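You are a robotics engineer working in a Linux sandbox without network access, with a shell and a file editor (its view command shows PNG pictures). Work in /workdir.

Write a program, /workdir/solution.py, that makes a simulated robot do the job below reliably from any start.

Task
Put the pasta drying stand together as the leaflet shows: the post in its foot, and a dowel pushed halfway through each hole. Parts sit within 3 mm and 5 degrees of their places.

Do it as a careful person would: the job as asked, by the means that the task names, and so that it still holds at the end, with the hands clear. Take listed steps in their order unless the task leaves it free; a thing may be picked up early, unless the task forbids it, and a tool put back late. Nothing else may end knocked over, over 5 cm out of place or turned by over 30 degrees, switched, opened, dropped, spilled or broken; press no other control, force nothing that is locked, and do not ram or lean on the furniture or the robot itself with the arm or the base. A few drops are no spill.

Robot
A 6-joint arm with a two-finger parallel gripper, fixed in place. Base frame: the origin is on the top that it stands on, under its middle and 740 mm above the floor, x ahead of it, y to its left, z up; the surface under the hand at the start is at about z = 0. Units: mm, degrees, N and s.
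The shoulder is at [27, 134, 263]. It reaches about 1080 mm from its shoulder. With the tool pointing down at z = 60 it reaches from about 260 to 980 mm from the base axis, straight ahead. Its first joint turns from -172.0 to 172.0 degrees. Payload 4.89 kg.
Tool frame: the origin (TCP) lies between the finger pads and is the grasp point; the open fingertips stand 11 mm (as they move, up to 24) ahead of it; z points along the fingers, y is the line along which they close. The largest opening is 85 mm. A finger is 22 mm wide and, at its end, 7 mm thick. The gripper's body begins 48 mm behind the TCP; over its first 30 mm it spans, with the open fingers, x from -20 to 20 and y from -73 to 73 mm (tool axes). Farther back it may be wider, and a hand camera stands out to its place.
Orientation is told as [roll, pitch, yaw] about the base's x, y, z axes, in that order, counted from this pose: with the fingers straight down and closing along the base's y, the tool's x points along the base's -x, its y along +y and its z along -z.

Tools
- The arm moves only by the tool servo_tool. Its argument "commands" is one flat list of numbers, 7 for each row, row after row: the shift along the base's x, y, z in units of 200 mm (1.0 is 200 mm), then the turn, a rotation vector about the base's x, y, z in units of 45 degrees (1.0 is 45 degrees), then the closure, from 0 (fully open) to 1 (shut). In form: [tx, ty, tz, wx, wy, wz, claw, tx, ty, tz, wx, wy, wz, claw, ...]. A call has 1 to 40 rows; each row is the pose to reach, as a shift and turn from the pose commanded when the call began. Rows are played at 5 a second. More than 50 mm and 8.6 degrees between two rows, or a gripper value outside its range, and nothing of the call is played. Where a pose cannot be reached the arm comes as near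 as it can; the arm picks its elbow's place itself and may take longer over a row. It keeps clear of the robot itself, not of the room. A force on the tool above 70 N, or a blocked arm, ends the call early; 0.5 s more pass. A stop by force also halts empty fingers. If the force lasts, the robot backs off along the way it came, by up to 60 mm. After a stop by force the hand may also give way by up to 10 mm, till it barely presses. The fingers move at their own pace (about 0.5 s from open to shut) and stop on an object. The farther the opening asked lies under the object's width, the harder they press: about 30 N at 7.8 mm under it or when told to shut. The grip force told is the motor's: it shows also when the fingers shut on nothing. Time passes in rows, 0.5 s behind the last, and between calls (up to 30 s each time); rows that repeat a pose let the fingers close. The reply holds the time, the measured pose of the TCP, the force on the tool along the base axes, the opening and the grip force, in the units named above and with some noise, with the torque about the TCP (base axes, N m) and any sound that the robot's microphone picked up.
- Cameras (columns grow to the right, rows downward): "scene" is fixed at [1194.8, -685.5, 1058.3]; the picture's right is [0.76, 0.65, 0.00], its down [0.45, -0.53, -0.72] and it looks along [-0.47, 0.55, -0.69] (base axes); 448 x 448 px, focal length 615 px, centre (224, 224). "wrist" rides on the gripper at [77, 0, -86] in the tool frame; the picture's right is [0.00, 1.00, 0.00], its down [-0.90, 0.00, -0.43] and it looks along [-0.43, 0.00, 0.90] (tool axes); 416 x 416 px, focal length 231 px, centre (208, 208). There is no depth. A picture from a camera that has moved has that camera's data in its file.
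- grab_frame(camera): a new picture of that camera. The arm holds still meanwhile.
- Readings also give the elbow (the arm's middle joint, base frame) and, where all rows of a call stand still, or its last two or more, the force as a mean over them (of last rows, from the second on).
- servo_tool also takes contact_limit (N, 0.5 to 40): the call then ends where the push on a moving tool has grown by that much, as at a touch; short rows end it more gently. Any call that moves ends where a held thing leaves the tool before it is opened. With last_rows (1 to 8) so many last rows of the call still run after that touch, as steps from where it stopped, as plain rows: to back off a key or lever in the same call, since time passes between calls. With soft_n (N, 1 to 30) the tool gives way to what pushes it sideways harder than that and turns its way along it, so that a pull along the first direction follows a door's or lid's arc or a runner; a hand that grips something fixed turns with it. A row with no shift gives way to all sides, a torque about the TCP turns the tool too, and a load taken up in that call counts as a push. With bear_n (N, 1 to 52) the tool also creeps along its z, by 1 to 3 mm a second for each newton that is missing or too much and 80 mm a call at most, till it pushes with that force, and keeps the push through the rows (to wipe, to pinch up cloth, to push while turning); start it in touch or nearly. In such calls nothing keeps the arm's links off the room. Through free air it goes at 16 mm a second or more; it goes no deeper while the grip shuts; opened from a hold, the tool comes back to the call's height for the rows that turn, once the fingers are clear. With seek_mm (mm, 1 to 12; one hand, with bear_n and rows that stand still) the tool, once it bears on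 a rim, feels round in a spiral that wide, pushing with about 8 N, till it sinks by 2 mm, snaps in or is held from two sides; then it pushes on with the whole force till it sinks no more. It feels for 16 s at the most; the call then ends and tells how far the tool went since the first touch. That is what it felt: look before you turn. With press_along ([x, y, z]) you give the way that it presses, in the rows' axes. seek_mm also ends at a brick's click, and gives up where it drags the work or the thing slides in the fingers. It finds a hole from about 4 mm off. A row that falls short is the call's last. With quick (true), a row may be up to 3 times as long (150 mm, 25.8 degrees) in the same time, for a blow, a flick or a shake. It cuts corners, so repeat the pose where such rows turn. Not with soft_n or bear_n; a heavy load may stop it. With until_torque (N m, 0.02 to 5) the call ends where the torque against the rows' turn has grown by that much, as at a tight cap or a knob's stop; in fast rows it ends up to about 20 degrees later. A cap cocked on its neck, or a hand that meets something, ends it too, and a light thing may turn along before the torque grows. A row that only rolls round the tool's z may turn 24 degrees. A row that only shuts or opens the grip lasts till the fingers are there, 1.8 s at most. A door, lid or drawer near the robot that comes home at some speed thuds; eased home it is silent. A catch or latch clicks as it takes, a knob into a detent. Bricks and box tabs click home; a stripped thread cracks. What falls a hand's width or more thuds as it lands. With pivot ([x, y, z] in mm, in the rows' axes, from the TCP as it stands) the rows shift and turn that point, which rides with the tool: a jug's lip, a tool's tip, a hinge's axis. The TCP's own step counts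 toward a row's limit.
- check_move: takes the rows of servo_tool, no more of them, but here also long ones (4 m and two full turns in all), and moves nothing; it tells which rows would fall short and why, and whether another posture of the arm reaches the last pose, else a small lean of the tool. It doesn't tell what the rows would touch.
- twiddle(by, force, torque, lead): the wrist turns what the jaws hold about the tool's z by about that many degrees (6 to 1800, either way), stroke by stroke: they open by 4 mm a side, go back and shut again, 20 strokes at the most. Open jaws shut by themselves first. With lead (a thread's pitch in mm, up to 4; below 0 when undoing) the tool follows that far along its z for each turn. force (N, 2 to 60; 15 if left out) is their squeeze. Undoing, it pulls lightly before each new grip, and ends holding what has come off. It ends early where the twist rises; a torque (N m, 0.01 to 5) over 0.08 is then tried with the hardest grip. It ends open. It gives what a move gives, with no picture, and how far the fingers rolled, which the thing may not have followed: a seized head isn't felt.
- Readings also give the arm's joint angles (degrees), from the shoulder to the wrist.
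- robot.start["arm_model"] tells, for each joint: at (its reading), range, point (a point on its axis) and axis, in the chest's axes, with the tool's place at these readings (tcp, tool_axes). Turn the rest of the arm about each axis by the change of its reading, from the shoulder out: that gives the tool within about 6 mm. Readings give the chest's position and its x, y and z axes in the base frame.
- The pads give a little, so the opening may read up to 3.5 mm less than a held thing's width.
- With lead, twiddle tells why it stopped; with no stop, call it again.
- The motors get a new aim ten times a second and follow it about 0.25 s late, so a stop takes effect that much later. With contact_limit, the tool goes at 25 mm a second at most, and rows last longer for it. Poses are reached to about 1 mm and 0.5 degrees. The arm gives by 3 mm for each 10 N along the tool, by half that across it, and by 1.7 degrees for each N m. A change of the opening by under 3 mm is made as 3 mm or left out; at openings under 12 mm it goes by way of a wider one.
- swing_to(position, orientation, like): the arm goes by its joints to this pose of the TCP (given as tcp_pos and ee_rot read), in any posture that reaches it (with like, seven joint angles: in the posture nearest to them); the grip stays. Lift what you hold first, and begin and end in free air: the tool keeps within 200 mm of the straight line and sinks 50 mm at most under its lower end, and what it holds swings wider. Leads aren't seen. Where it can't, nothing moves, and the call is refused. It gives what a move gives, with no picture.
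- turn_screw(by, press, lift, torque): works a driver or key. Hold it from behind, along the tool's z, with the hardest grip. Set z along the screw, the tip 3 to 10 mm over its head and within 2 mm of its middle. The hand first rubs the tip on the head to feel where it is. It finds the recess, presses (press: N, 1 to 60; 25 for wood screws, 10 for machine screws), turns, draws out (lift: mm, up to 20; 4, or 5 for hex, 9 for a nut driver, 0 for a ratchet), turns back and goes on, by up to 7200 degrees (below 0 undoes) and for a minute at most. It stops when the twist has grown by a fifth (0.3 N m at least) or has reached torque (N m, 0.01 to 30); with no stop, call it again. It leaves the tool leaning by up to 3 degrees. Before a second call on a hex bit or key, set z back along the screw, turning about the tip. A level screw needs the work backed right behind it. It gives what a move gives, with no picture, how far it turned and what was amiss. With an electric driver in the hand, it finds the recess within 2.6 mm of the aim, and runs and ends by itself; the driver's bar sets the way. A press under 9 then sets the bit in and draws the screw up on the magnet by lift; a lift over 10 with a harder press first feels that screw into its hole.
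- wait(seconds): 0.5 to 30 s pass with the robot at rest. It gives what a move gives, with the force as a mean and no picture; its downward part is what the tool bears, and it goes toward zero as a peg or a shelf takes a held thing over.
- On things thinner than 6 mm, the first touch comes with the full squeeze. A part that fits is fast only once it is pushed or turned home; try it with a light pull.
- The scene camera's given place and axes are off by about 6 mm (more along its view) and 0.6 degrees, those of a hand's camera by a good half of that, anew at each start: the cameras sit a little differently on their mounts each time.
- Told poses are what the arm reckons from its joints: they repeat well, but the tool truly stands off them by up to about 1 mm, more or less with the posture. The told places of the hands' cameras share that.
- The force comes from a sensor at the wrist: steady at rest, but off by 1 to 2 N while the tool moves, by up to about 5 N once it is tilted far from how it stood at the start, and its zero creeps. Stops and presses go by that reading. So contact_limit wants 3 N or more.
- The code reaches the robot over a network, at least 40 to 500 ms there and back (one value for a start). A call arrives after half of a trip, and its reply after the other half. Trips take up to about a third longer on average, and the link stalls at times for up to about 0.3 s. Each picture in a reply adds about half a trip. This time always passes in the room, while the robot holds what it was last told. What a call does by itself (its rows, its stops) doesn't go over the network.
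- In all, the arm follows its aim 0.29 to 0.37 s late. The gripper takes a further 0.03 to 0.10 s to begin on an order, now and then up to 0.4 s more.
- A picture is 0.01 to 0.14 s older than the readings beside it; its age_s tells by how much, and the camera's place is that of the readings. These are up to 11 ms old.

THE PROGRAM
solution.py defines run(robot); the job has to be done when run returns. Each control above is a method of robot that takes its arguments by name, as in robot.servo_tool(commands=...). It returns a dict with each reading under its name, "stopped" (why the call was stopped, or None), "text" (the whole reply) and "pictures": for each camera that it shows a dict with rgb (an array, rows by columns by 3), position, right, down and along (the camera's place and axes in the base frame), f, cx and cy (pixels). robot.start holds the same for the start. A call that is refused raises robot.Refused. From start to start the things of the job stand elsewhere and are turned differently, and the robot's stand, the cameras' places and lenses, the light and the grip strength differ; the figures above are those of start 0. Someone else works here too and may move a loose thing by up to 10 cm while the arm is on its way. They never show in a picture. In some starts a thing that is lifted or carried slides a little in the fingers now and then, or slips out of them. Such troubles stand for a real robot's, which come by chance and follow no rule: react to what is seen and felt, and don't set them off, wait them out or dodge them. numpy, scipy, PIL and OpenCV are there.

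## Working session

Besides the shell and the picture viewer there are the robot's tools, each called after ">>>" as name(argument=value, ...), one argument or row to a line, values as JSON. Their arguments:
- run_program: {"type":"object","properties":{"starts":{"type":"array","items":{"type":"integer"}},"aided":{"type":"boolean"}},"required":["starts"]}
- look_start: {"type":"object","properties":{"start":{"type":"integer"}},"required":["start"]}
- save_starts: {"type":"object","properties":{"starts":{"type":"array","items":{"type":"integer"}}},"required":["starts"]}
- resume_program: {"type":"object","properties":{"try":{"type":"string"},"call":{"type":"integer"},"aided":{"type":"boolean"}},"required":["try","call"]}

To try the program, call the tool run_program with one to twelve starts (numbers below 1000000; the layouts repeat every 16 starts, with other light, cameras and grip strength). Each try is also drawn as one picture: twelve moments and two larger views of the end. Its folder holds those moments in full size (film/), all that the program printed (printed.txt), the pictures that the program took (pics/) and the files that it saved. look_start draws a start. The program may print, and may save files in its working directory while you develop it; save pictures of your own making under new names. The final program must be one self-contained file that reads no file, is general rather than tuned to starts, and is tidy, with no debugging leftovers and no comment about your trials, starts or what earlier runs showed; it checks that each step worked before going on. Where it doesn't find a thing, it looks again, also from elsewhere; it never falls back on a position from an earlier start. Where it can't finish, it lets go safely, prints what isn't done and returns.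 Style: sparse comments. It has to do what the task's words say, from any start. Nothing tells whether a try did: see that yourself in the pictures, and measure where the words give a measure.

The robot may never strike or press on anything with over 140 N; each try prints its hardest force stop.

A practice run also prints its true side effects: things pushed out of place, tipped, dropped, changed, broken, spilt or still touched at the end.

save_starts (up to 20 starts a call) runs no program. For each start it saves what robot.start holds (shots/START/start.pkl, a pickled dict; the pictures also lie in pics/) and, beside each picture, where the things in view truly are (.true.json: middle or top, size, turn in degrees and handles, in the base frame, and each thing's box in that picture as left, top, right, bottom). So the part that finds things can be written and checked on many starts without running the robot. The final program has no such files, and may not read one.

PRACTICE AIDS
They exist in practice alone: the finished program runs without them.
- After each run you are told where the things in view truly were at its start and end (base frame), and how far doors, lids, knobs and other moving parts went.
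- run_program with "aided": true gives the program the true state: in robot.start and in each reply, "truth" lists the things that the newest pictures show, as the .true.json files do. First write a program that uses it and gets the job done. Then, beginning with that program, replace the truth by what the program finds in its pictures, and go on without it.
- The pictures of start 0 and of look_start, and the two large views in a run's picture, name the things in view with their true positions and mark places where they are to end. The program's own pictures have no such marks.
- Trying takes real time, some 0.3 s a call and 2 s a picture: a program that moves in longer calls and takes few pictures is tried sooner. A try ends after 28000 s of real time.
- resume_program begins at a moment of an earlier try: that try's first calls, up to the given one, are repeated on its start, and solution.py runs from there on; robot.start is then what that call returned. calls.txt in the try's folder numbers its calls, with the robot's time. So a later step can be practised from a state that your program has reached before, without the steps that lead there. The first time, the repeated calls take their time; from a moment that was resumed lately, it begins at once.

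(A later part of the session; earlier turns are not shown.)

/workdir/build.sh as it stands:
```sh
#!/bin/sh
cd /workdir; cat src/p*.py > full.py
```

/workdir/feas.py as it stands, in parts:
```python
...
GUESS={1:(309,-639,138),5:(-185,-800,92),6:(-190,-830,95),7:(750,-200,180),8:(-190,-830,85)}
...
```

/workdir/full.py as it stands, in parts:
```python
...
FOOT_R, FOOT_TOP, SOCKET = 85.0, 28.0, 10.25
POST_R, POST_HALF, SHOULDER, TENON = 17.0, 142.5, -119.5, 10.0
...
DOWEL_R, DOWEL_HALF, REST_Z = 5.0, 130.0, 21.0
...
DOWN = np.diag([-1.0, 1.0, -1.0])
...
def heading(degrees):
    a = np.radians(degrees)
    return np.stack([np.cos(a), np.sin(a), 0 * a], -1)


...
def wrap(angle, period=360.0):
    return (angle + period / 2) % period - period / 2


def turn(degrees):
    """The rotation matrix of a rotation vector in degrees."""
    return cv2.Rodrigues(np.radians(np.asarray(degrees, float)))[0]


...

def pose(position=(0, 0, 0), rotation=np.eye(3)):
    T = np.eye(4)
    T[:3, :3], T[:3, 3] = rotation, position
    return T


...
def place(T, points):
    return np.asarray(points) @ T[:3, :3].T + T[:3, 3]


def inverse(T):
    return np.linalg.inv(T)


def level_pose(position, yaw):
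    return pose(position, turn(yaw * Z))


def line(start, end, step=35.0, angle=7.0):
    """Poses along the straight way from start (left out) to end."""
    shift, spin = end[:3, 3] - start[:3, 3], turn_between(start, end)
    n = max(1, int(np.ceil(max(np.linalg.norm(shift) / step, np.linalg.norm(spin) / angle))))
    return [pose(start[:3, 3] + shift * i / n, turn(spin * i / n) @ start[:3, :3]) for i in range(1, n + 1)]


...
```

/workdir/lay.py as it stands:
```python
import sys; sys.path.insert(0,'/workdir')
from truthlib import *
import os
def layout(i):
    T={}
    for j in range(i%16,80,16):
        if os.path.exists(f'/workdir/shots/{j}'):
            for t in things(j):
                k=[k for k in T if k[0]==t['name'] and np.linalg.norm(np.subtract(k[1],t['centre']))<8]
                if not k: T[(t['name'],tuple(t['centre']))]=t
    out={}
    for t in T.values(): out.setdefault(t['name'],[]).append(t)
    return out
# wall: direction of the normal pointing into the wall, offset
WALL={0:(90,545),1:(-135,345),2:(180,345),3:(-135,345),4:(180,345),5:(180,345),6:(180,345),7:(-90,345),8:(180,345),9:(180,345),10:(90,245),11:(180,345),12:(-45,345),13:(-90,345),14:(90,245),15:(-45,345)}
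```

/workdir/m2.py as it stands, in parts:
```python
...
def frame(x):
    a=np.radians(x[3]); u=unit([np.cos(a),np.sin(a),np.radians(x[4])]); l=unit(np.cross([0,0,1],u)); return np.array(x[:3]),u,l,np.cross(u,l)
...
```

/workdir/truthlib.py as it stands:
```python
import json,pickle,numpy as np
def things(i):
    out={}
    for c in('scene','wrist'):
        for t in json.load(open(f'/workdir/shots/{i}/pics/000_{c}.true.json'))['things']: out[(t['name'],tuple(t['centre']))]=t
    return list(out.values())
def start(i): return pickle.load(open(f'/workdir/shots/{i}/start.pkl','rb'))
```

View /workdir/view/a.png

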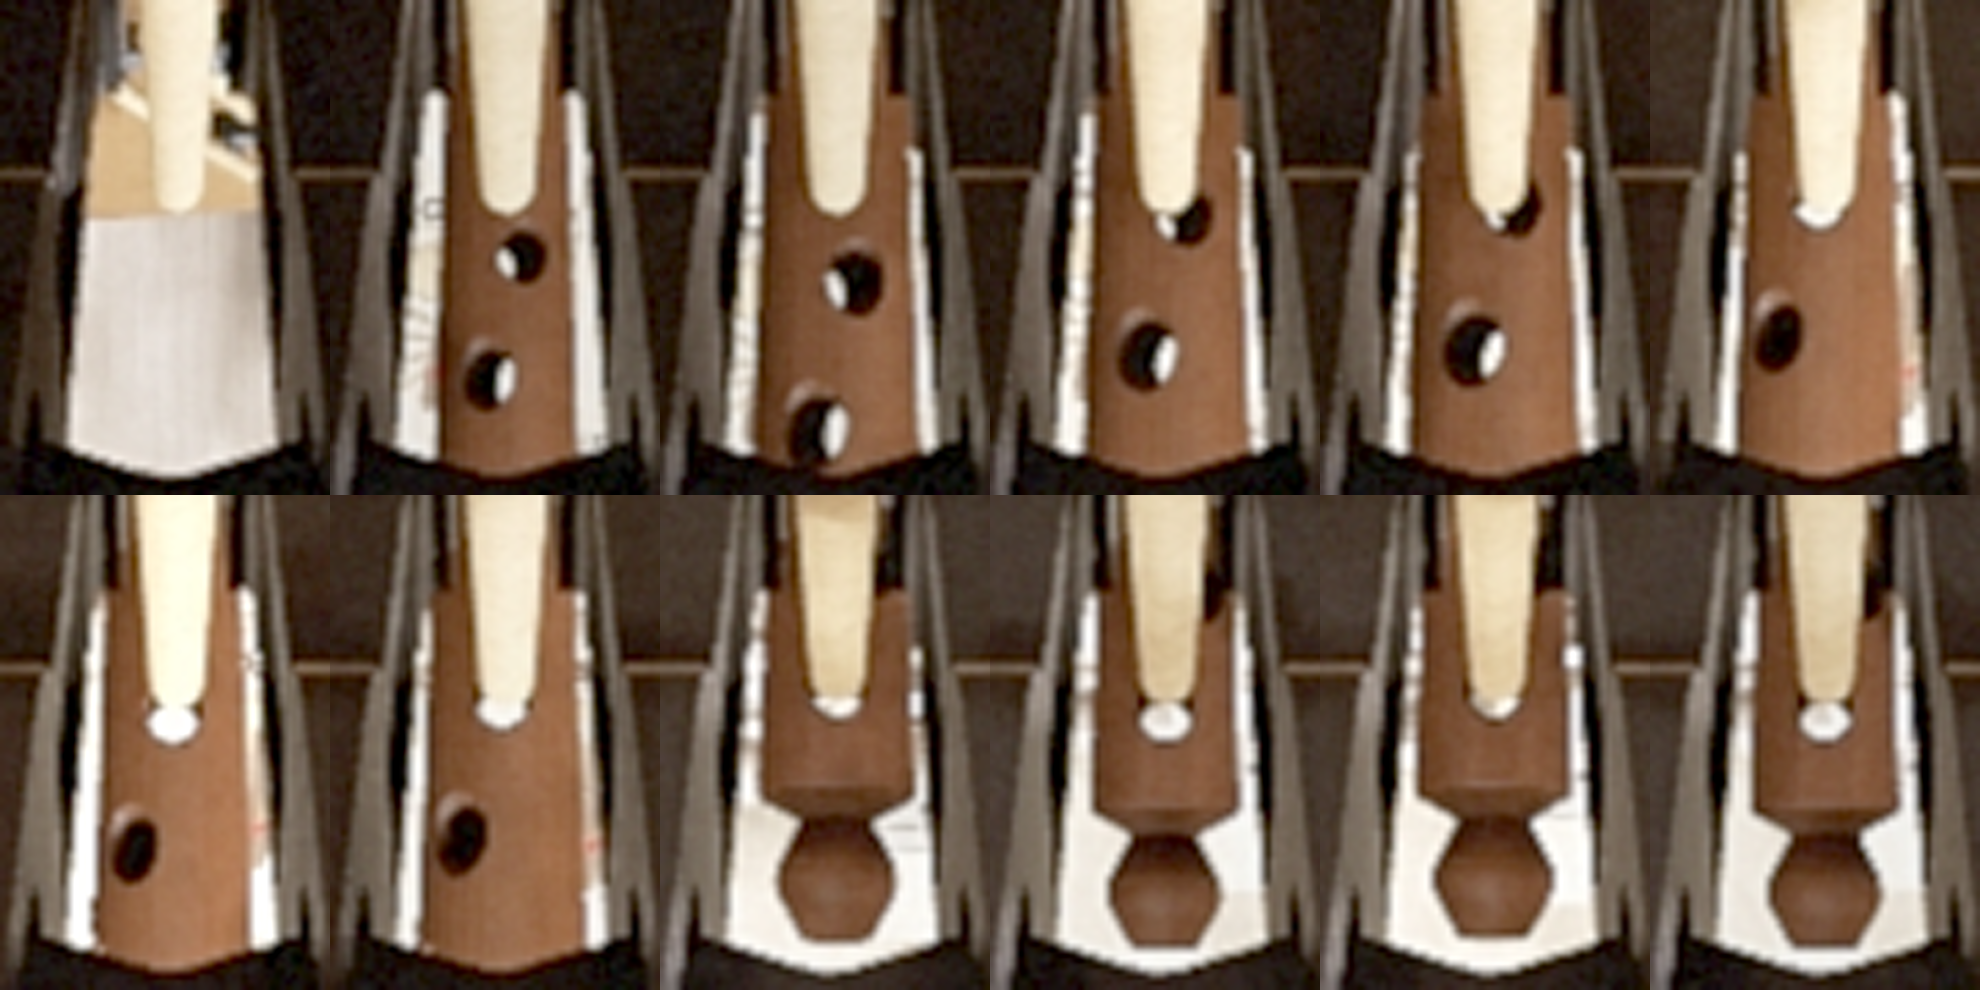

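View /workdir/view/b.png

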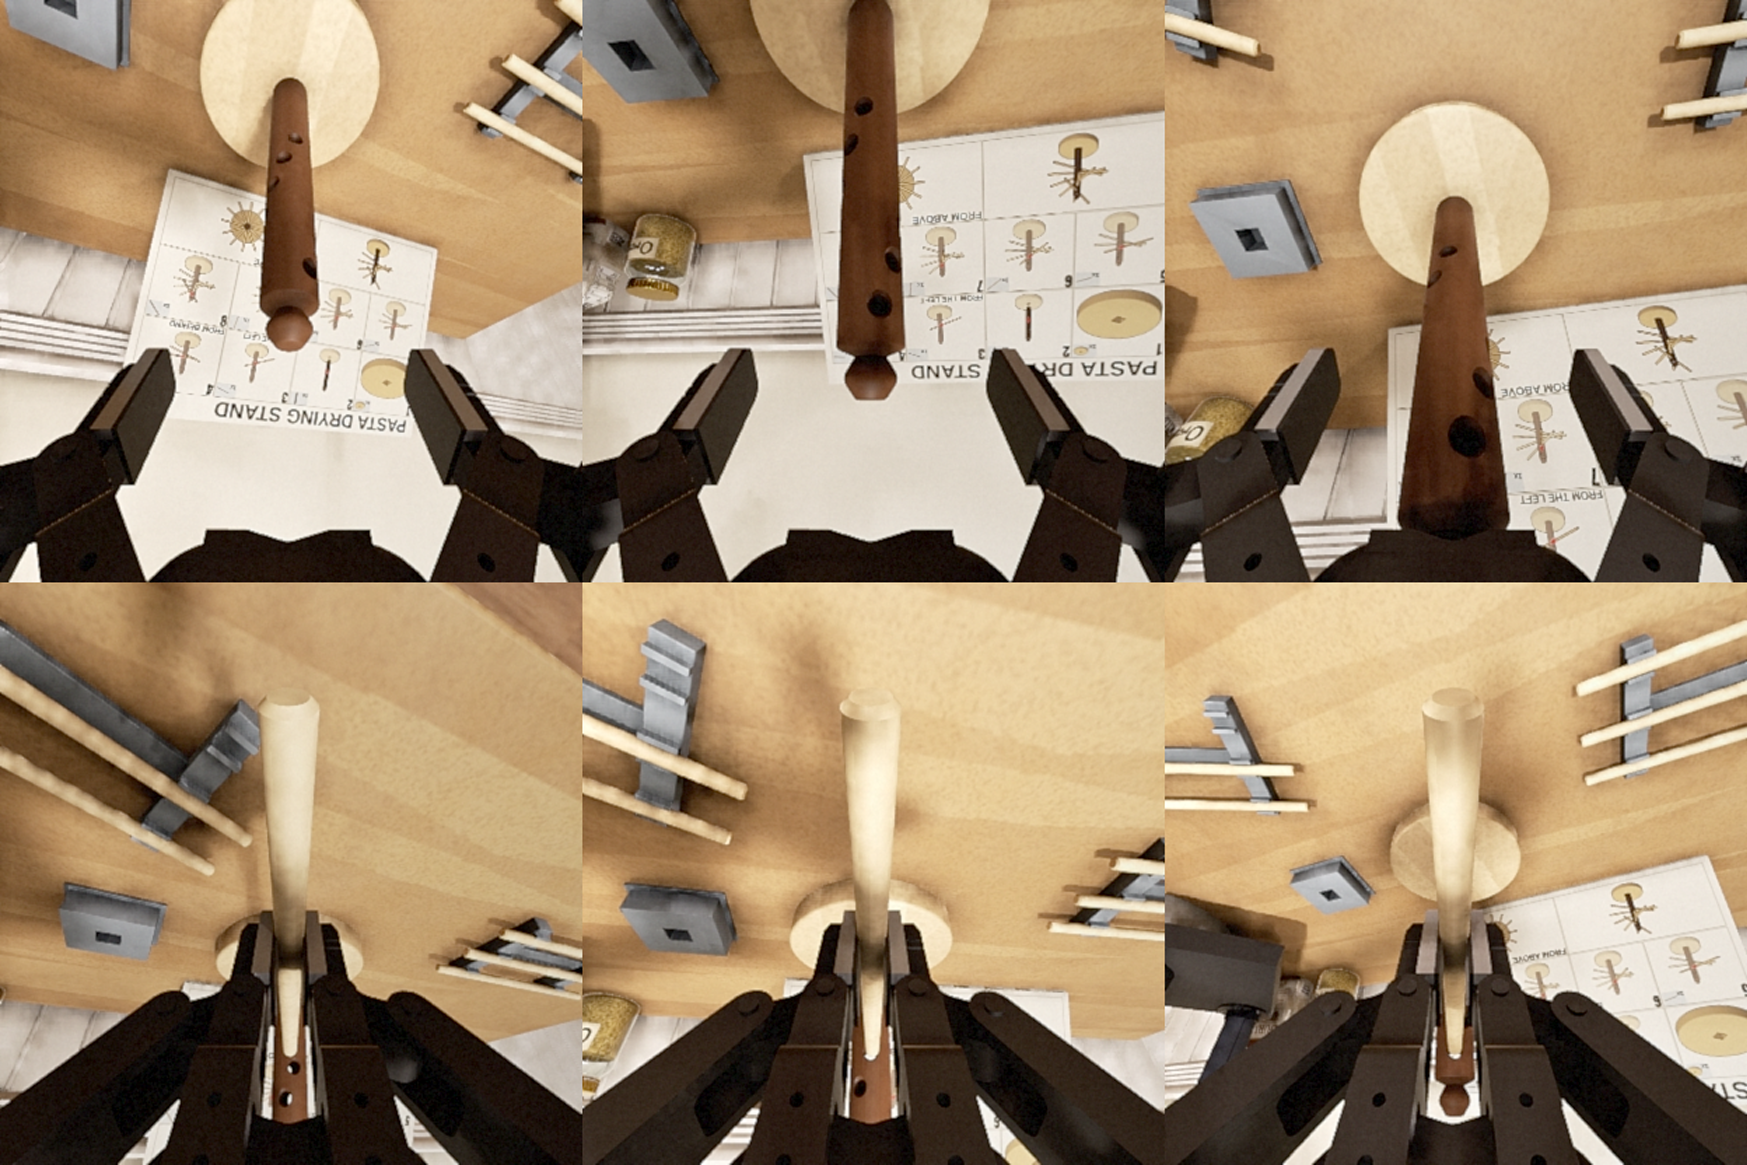

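```bash
cd /workdir; cat > src/p3_view.py <<'E'
def tool_pose(reply):
    return pose(reply["tcp_pos"], Rotation.from_euler("xyz", reply["ee_rot"], degrees=True).as_matrix() @ DOWN)


def camera_pose(picture):
    u, _, vt = np.linalg.svd(np.column_stack([picture["right"], picture["down"], picture["along"]]))
    return pose(picture["position"], u @ vt)


def nudge(x):
    """The pose change of six numbers: a shift and a rotation vector in degrees."""
    return pose(x[:3], turn(x[3:]))


def box_corners(xs, ys, zs):
    return np.array(list(itertools.product(xs, ys, zs)), float)


def gripper_shapes(opening):
    """Convex pieces of the gripper, in the tool frame."""
    half = opening / 2
    joint = -77.4 + np.sqrt(57.1 ** 2 - (half - 4.9) ** 2)
    pad = box_corners((-11.5, 11.5), (half, half + 8), (joint + 6, joint + 45))
    heel = box_corners((-14, 14), (half + 4, half + 30), (joint - 12, joint + 5))
    finger = [pad, np.vstack([heel, box_corners((-8, 8), (half + 7, half + 13), (joint + 32,))]),
              np.vstack([box_corners((-20, 20), (half + 1.5, half + 15), (joint - 6, joint + 6)),
                         box_corners((-20, 20), (6.5, 20), (-77,))]),
              np.vstack([heel, box_corners((-14, 14), (20, 66), (-72,))])]
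    body = np.vstack([box_corners((-20, 20), (-18, 18), (-52,)), box_corners((-36, 36), (-36, 36), (-76,))])
    return finger + [shape * (1, -1, 1) for shape in finger] + [body]


class View:
    """A picture with its camera. A view from the hand also holds the tool pose and hides the gripper."""

    def __init__(self, picture, mount, tool=None, opening=None):
        self.rgb = picture["rgb"].astype(np.float32)
        self.log = np.log(self.rgb + 10)
        self.f, self.centre = picture["f"], np.array([picture["cx"], picture["cy"]]) - 0.5
        self.tool, self.opening = tool, opening
        self.set_mount(mount)

    def set_mount(self, mount):
        self.camera = mount if self.tool is None else self.tool @ mount
        self.eye = self.camera[:3, 3]
        self.clear = np.pad(np.ones(np.subtract(self.rgb.shape[:2], 4), np.uint8), 2)
        if self.tool is not None:
            self.hide([place(self.tool, shape) for shape in gripper_shapes(self.opening)])

    def hide(self, shapes):
        for shape in shapes:
            hull = cv2.convexHull(np.clip(self.pixels(shape), -5000, 5000).astype(np.float32))
            cv2.fillConvexPoly(self.clear, np.round(hull).astype(np.int32), 0)

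    def pixels(self, points, camera=None):
        camera = self.camera if camera is None else camera
        local = (points - camera[:3, 3]) @ camera[:3, :3]
        return local[..., :2] / np.maximum(local[..., 2:], 1.0) * self.f + self.centre

    def point_at(self, pixel, height):
        ray = self.camera[:3, :3] @ np.append((pixel - self.centre) / self.f, 1)
        return self.eye + ray * (height - self.eye[2]) / ray[2]

    def sample(self, image, uv):
        """The image's values at these pixels, and whether each is in plain sight."""
        flat = np.clip(uv, -9, 9000).astype(np.float32).reshape(-1, 2)
        grid = np.resize(flat, (-(-len(flat) // 1000), 1000, 2))
        values = cv2.remap(image, grid, None, cv2.INTER_LINEAR, borderMode=cv2.BORDER_REPLICATE)
        seen = cv2.remap(self.clear, grid, None, cv2.INTER_NEAREST)
        values = values.reshape((-1,) + image.shape[2:])[:len(flat)]
        return values.reshape(uv.shape[:-1] + image.shape[2:]), seen.ravel()[:len(flat)].reshape(uv.shape[:-1]) > 0


class TopView:
    """A view redrawn as a map of one level; colours are logarithms, counted from the table's."""

    def __init__(self, view, middle, half, pitch, height):
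        self.pitch, self.n = pitch, int(half / pitch)
        self.middle = np.array([middle[0], middle[1], height], float)
        steps = np.arange(-self.n, self.n + 1) * pitch
        self.points = self.middle + np.stack(np.broadcast_arrays(steps[None, :], steps[:, None], 0.0), -1)
        log, self.seen = view.sample(view.log, view.pixels(self.points))
        self.seen &= np.linalg.norm(self.points - self.middle, axis=-1) < half
        self.colour = log - table_colour(log[self.seen])

    def peaks(self, score, apart, count):
        score = score.copy()
        for _ in range(count):
            row, column = np.unravel_index(np.argmax(score), score.shape)
            yield float(score[row, column]), row, column
            cv2.circle(score, (int(column), int(row)), int(apart / self.pitch), -9.0, -1)

    def bars(self, channels, respond, length, cap, apart=20, count=1, angles=np.arange(0, 180, 2.0)):
        """The best (score, middle, yaw) of straight things. respond gets a function that reads the channels
        at a distance to the left of the thing; its answer should be high along it and low past its ends."""
        size, turn_point = (2 * self.n + 1,) * 2, (float(self.n),) * 2
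        image = np.dstack([channels, self.seen]).astype(np.float32)
        best, yaws = np.full(size, -9.0, np.float32), np.zeros(size)
        inner, outer = (int(span / self.pitch / 2) * 2 + 1 for span in (length, length + 2 * cap))
        for angle in angles:
            matrix = cv2.getRotationMatrix2D(turn_point, float(angle), 1.0)
            level, seen = cv2.warpAffine(image, matrix, size), [True]

            def beside(distance):
                rows = np.roll(level, -int(round(distance / self.pitch)), 0)
                seen[0] = seen[0] & (rows[..., -1] > 0.99)
                return rows[..., :-1]

            response = respond(beside)
            response = np.where(seen[0], response, 0.25).astype(np.float32)
            within, whole = (cv2.boxFilter(response, -1, (n, 1), normalize=False) for n in (inner, outer))
            score = within / inner - 0.4 * (whole - within) / (outer - inner)
            score = cv2.warpAffine(score, matrix, size, flags=cv2.INTER_LINEAR | cv2.WARP_INVERSE_MAP)
            yaws[score > best] = angle
            best = np.maximum(best, score)
        return [(score, self.points[row, column], yaws[row, column])
                for score, row, column in self.peaks(best, apart, count)]


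def table_colour(log):
    """The table is the brighter part of what is strongly orange."""
    warmth = log[:, 0] - log[:, 2]
    orange = log[(warmth > 0.5) & (log[:, 1] - log[:, 2] > 0.5 * warmth)]
    if len(orange) < 20:
        return np.log([210.0, 160.0, 95.0])
    return np.median(orange[orange[:, 1] >= np.median(orange[:, 1])], 0)


E
cat > src/p4_find.py <<'E'
def ramp(values, low, high):
    return np.clip((values - low) / (high - low), 0, 1)


def spot_foot(view, middle, half):
    """(score, middle) of the best pale disc."""
    top = TopView(view, middle, half, 3.0, FOOT_TOP)
    pale = cv2.GaussianBlur(top.colour @ np.float32([0, 0.4, 0.6]), (0, 0), 1)
    score = np.zeros(pale.shape, np.float32)
    for way in heading(np.arange(0, 360, 12.0)):
        (core, a), (inner, b), (outer, c) = (
            [np.roll(image, np.round(-way[1::-1] * radius / top.pitch).astype(int), (0, 1)) for image in (pale, top.seen)]
            for radius in (45, FOOT_R - 8, FOOT_R + 8))
        score += np.where(a & b & c, np.clip((np.minimum(inner, core + 0.1) - outer) / 0.2, -1, 1), 0.2) / 30
    value, row, column = next(top.peaks(score, 0, 1))
    return value, top.points[row, column] * (1, 1, 0)


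def spot_dowels(view, middle, half, height=REST_Z):
    """(score, middle, yaw) of thin pale bars over the table."""
    top = TopView(view, middle, half, 2.5, height)
    channels = np.dstack([top.colour @ np.float32([0, 0.4, 0.6]), top.colour @ np.float32([1, 0, -1])])

    def respond(beside):
        core, left, right = beside(0), beside(12.5), beside(-12.5)
        wood = ramp(np.maximum(np.maximum(left, right), beside(22))[..., 1], -0.35, -0.15)
        return wood * ramp(core[..., 0] - np.maximum(left, right)[..., 0], 0.0, 0.22)

    return top.bars(channels, respond, 2 * DOWEL_HALF, 25, 30, 10)


def redness(colour):
    return colour @ np.float32([1, -1.6, 0.45])


def spot_lying_post(view, middle, half):
    top = TopView(view, middle, half, 4.0, POST_R)
    red = cv2.GaussianBlur(redness(top.colour), (0, 0), 1)

    def respond(beside):
        core = np.minimum(beside(8), beside(-8))[..., 0]
        return ramp(core, 0.1, 0.3) * ramp(core - np.maximum(beside(36), beside(-36))[..., 0], 0.0, 0.2)

    return top.bars(red, respond, 2 * POST_HALF - 10, 30, 40, 2, np.arange(0, 180, 3.0))


def spot_leaflet(view, middle, half):
    """(score, middle, yaw) of the leaflet's lower edge, with the card on its left."""
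    top = TopView(view, middle, half, 5.0, 0.0)
    channels = np.dstack([top.colour @ np.float32([-1, 0, 1]), top.colour[..., 2]])

    def respond(beside):
        card, table = np.minimum(beside(10), beside(20)), np.minimum(beside(-10), beside(-20))
        return ramp(np.minimum(*np.moveaxis(card - table, -1, 0)), 0.05, 0.35) * ramp(card[..., 0], 0.1, 0.3)

    return top.bars(channels, respond, 420, 60, 60, 3, np.arange(0, 360, 3.0))


E
./build.sh; cat > t_coarse.py <<'E'
from lay import *
from full import *
import time,sys
from feas import GUESS
np.set_printoptions(precision=0,suppress=True,linewidth=220)
for i in range(int(sys.argv[1]),int(sys.argv[2])):
    s=start(i); L=layout(i); p=s['pictures']['scene']; v=View(p,camera_pose(p)); mid=v.point_at(v.centre,0); t=time.time()
    sc,c=spot_foot(v,mid,700); o='%2d foot %.2f %3.0f |'%(i,sc,np.linalg.norm(c[:2]-L['round foot'][0]['centre'][:2]))
    D=np.array([d['centre'] for d in L['dowel']])
    o+=' dow '+' '.join('%d%s'%(100*a,'' if np.linalg.norm(D-b,axis=1).min()<32 else 'X') for a,b,_ in spot_dowels(v,mid,700))
    o+=' | post '+' '.join('%d(%d)'%(100*a,np.linalg.norm(b-L['drilled post'][0]['centre'])) for a,b,_ in spot_lying_post(v,mid,700))
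    l=[*L['leaflet'][0]['centre'][:2],L['leaflet'][0]['yaw']] if 'leaflet' in L else GUESS[i%16]
    T=level_pose([*l[:2],0],l[2])@pose((0,-96,0))
    o+=' | leaf '+' '.join('%d(%d,%d,%d)'%(100*a,*place(inverse(T),b)[:2],wrap(y-l[2])) for a,b,y in spot_leaflet(v,mid,900))
    print(o,'%.1fs'%(time.time()-t),flush=True)
E
(python3 t_coarse.py 0 18 > /tmp/a.txt & python3 t_coarse.py 18 36 > /tmp/b.txt; wait); cat /tmp/a.txt /tmp/b.txt
```

```text
 0 foot 1.00  24 | dow 99 97 87X 86X 83 83X 83 83 81X 80X | post 95(30) 77(612) | leaf 98(-34,13,-1) 91(383,363,2) 87(-210,-237,92) 2.6s
 1 foot 1.00  10 | dow 98 82 81 81 80X 79 78 78X 78X 78 | post 87(212) 84(181) | leaf 98(6,0,0) 81(69,4,3) 77(525,252,18) 2.8s
 2 foot 1.00   6 | dow 98 98 87X 83 82X 82 79X 79 77 76X | post 90(15) 80(423) | leaf 93(302,181,62) 92(10,-1,2) 79(345,237,56) 2.5s
 3 foot 1.00   9 | dow 94 93 85 80 78 78X 77 77X 77 76X | post 90(3) 72(47) | leaf 94(13,-5,0) 86(917,350,39) 85(659,225,12) 2.5s
 4 foot 1.00  48 | dow 98 97X 93X 91X 86X 83 81X 81 81 79X | post 65(428) 61(490) | leaf 98(-5,-24,1) 96(307,153,61) 87(366,-464,19) 2.6s
 5 foot 1.00  13 | dow 99 98 85X 82 80 78X 77X 77 75 74X | post 78(17) 55(55) | leaf 97(-4,-63,-23) 89(348,14,46) 84(399,52,46) 2.5s
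 6 foot 1.00  21 | dow 96 96X 92X 87 79 79X 78 78X 77X 77 | post 96(11) 79(51) | leaf 98(-31,61,-2) 96(-788,-158,-5) 92(-771,-74,160) 2.8s
 7 foot 1.00   5 | dow 98 97 82X 80 80X 80 79X 78 77 76X | post 64(25) 54(469) | leaf 99(-72,42,0) 81(892,317,-144) 78(-12,52,3) 2.6s
 8 foot 1.00  12 | dow 97 92X 92X 89X 88X 82X 81X 81 80 79X | post 91(7) 76(41) | leaf 97(490,-473,23) 92(198,53,5) 90(494,229,56) 2.7s
 9 foot 1.00  10 | dow 98 98 87X 84X 83X 81 81 81 80X 80 | post 91(20) 73(60) | leaf 97(13,-4,-1) 88(565,165,-10) 83(324,143,50) 2.7s
10 foot 1.00  20 | dow 97 96 95 94X 91X 86X 84 83X 79 78 | post 82(74) 79(29) | leaf 98(-19,33,0) 95(-759,-265,3) 92(45,317,114) 2.7s
11 foot 1.00  13 | dow 97 96 87X 83X 82 81 80 80 80X 79X | post 94(12) 83(418) | leaf 93(-2,5,-1) 88(265,200,68) 82(66,13,5) 2.8s
12 foot 1.00   7 | dow 97 95 94 90 85X 85X 80X 80 79 79 | post 95(11) 73(39) | leaf 98(8,-7,0) 96(333,158,54) 85(747,524,48) 2.7s
13 foot 1.00   4 | dow 98 95 85 84X 80X 80 79 79X 77X 77 | post 91(9) 72(54) | leaf 95(13,-4,2) 88(556,228,11) 77(302,110,44) 2.7s
14 foot 1.00   8 | dow 97 96 84X 83 83 83 83 81X 79X 78X | post 90(5) 75(51) | leaf 94(-2,3,0) 93(302,211,69) 88(979,177,12) 2.8s
15 foot 1.00  14 | dow 97 93 88X 86X 85X 84X 83X 83X 82 80 | post 52(19) 45(61) | leaf 97(-9,10,0) 90(179,-528,-21) 88(-284,-111,99) 2.7s
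16 foot 1.00  12 | dow 97 95 87X 86X 84X 83 83X 83X 82X 82X | post 94(19) 78(972) | leaf 89(-20,0,-1) 88(222,334,-1) 85(402,340,5) 2.8s
17 foot 1.00   9 | dow 98 83X 83 82 82X 81 81 79X 79 77 | post 90(171) 89(204) | leaf 98(15,-4,0) 80(79,0,3) 78(512,228,18) 2.7s
18 foot 1.00  12 | dow 97 97 84 81 81X 80X 76 74X 73 73X | post 84(12) 70(60) | leaf 96(300,190,62) 95(-2,6,-1) 88(949,312,-148) 2.6s
19 foot 1.00   5 | dow 95 93 83X 79 78 77 77 77X 76 74X | post 92(1) 72(43) | leaf 96(1,-9,0) 82(608,220,12) 81(522,203,6) 2.7s
20 foot 1.00   5 | dow 99 90 87 85X 84 83 81X 81 80X 79X | post 94(5) 78(41) | leaf 97(10,-9,1) 97(293,175,64) 77(1160,-189,-14) 2.6s
21 foot 1.00  12 | dow 98 98 86 84 81 81X 78X 76 75X 75X | post 68(72) 68(28) | leaf 95(2,-66,-23) 89(339,-3,43) 87(395,24,43) 2.6s
22 foot 1.00  12 | dow 98 97 92X 91X 90X 86X 84 83X 80 79 | post 95(17) 75(23) | leaf 100(15,45,-5) 95(-150,265,-104) 90(-137,360,-104) 2.6s
23 foot 1.00   5 | dow 97 96 91X 88 84X 80 79 79 79X 77X | post 79(16) 59(55) | leaf 99(-69,38,0) 87(880,338,-141) 85(455,263,3) 2.6s
24 foot 1.00   7 | dow 97 94 83X 81X 80X 80 79 78X 78X 77X | post 74(34) 67(12) | leaf 89(486,214,53) 84(200,38,8) 82(671,390,35) 2.5s
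25 foot 1.00  19 | dow 97 97 84 83X 83 81 80 79X 76 74X | post 92(33) 72(14) | leaf 93(1072,-497,-25) 93(-8,-1,-1) 90(1096,-395,176) 2.7s
26 foot 1.00   7 | dow 93 93 87 84X 84X 83X 81 79 78X 77X | post 81(11) 77(57) | leaf 96(29,27,3) 87(839,50,-87) 86(307,172,54) 2.7s
27 foot 1.00  15 | dow 98 96 92X 83 82 81 81X 79 79 79X | post 95(23) 81(431) | leaf 99(8,14,2) 90(537,338,5) 86(282,199,65) 2.8s
28 foot 1.00  17 | dow 95 92 85X 84 81 80X 78 76X 75 73X | post 93(4) 72(41) | leaf 94(306,171,57) 93(15,0,0) 88(1091,-58,0) 2.7s
29 foot 1.00  11 | dow 97 97 93 86X 80 79 78 78X 75X 75X | post 90(21) 71(26) | leaf 95(2,-3,2) 92(118,213,110) 91(230,246,-64) 2.8s
30 foot 1.00   8 | dow 97 97 87X 82 81 81 80 80 79X 78X | post 88(2) 68(49) | leaf 94(8,1,0) 94(294,197,69) 86(332,266,69) 2.7s
31 foot 1.00  18 | dow 98 97 92X 89X 88X 84X 84 84 84 83X | post 69(19) 56(915) | leaf 98(4,-8,0) 91(100,174,126) 89(253,317,6) 2.6s
32 foot 1.00  15 | dow 99 98 95X 84 83 83 82 81X 81 81X | post 91(8) 75(39) | leaf 98(2,-2,2) 95(125,202,113) 91(50,339,113) 2.7s
33 foot 1.00   3 | dow 98 84X 81 81 81 81 79 79 76 75X | post 91(284) 85(165) | leaf 98(21,0,0) 78(102,0,3) 78(329,136,45) 2.8s
34 foot 1.00   9 | dow 98 98 83 83X 82 81 79 78 77X 77X | post 92(20) 76(266) | leaf 92(-3,-5,-1) 87(256,193,71) 81(239,135,77) 2.9s
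35 foot 1.00   1 | dow 96 96 83 82 80 80 79 78X 77X 75X | post 91(13) 66(56) | leaf 98(1,-6,0) 81(62,1,3) 81(1126,-298,-171) 2.9s
```

```bash
cd /workdir; cat > t_show.py <<'E'
from lay import *
from full import *
import sys
ims=[]
for i in map(int,sys.argv[1:]):
    s=start(i); p=s['pictures']['scene']; v=View(p,camera_pose(p)); mid=v.point_at(v.centre,0)
    im=cv2.resize(p['rgb'][:,:,::-1],None,fx=1.4,fy=1.4,interpolation=cv2.INTER_CUBIC)
    def bar(a,b,y,h,c):
        q=np.round(v.pixels(np.array([b-h*heading(y),b+h*heading(y)]))*1.4).astype(int); cv2.line(im,tuple(q[0]),tuple(q[1]),c,1); cv2.putText(im,'%d'%(100*a),tuple(q[1]),0,.4,c)
    for a,b,y in spot_dowels(v,mid,700): bar(a,b,y,130,(255,0,0))
    for a,b,y in spot_lying_post(v,mid,700): bar(a,b,y,140,(0,255,0))
    for a,b,y in spot_leaflet(v,mid,900): bar(a,b,y,210,(255,0,255))
    ims.append(im)
cv2.imwrite('view/a.png',np.vstack([np.hstack(ims[k:k+3]) for k in range(0,len(ims),3)]))
E
python3 t_show.py 0 4 8 15 22 25
```

```text
(no output)
```

View /workdir/view/a.png

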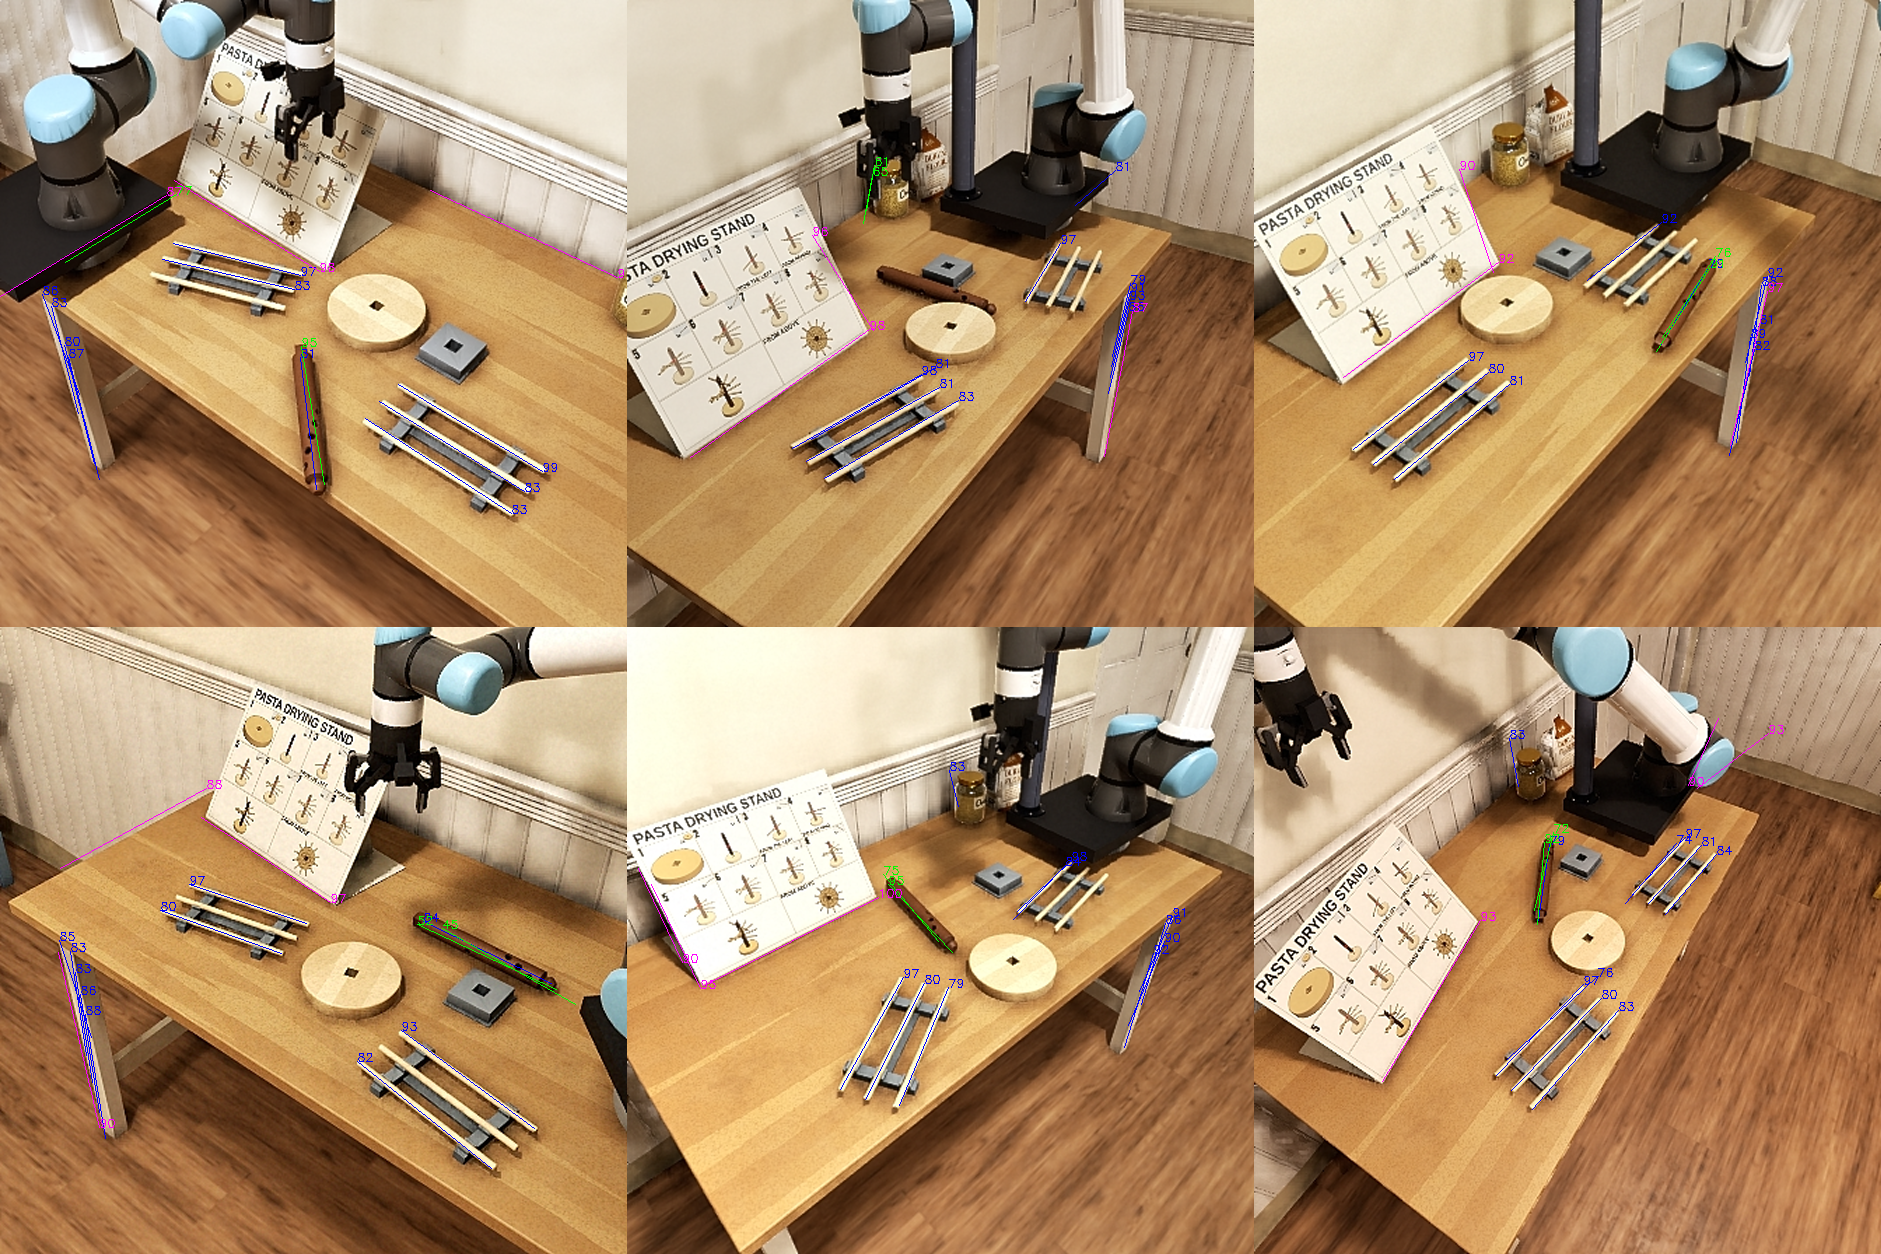

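```bash
cd /workdir; cat > t_feat.py <<'E'
from lay import *
from full import *
import sys
ims=[]
for i in map(int,sys.argv[1:]):
    s=start(i); p=s['pictures']['scene']; v=View(p,camera_pose(p)); mid=v.point_at(v.centre,0)
    top=TopView(v,mid,700,4,17); c=cv2.GaussianBlur(top.colour,(0,0),1)
    red=c@np.float32([1,-1.5,.5]); b=c[...,1]-c[...,2]
    tb=(red<.1)&(b>-.2)
    col=[np.clip(np.exp(c[...,::-1])*[95,160,210],0,255)]+[cv2.applyColorMap(np.uint8(np.clip(x,0,255)),cv2.COLORMAP_JET) for x in (red*400+64,(red-.25*c[...,1])*250+64)]+[np.dstack([tb*255]*3)]
    ims.append(np.vstack([x*top.seen[...,None] for x in col]).astype(np.uint8))
cv2.imwrite('view/a.png',np.hstack(ims))
E
python3 t_feat.py 4 15 7 21 16
```

```text
(no output)
```

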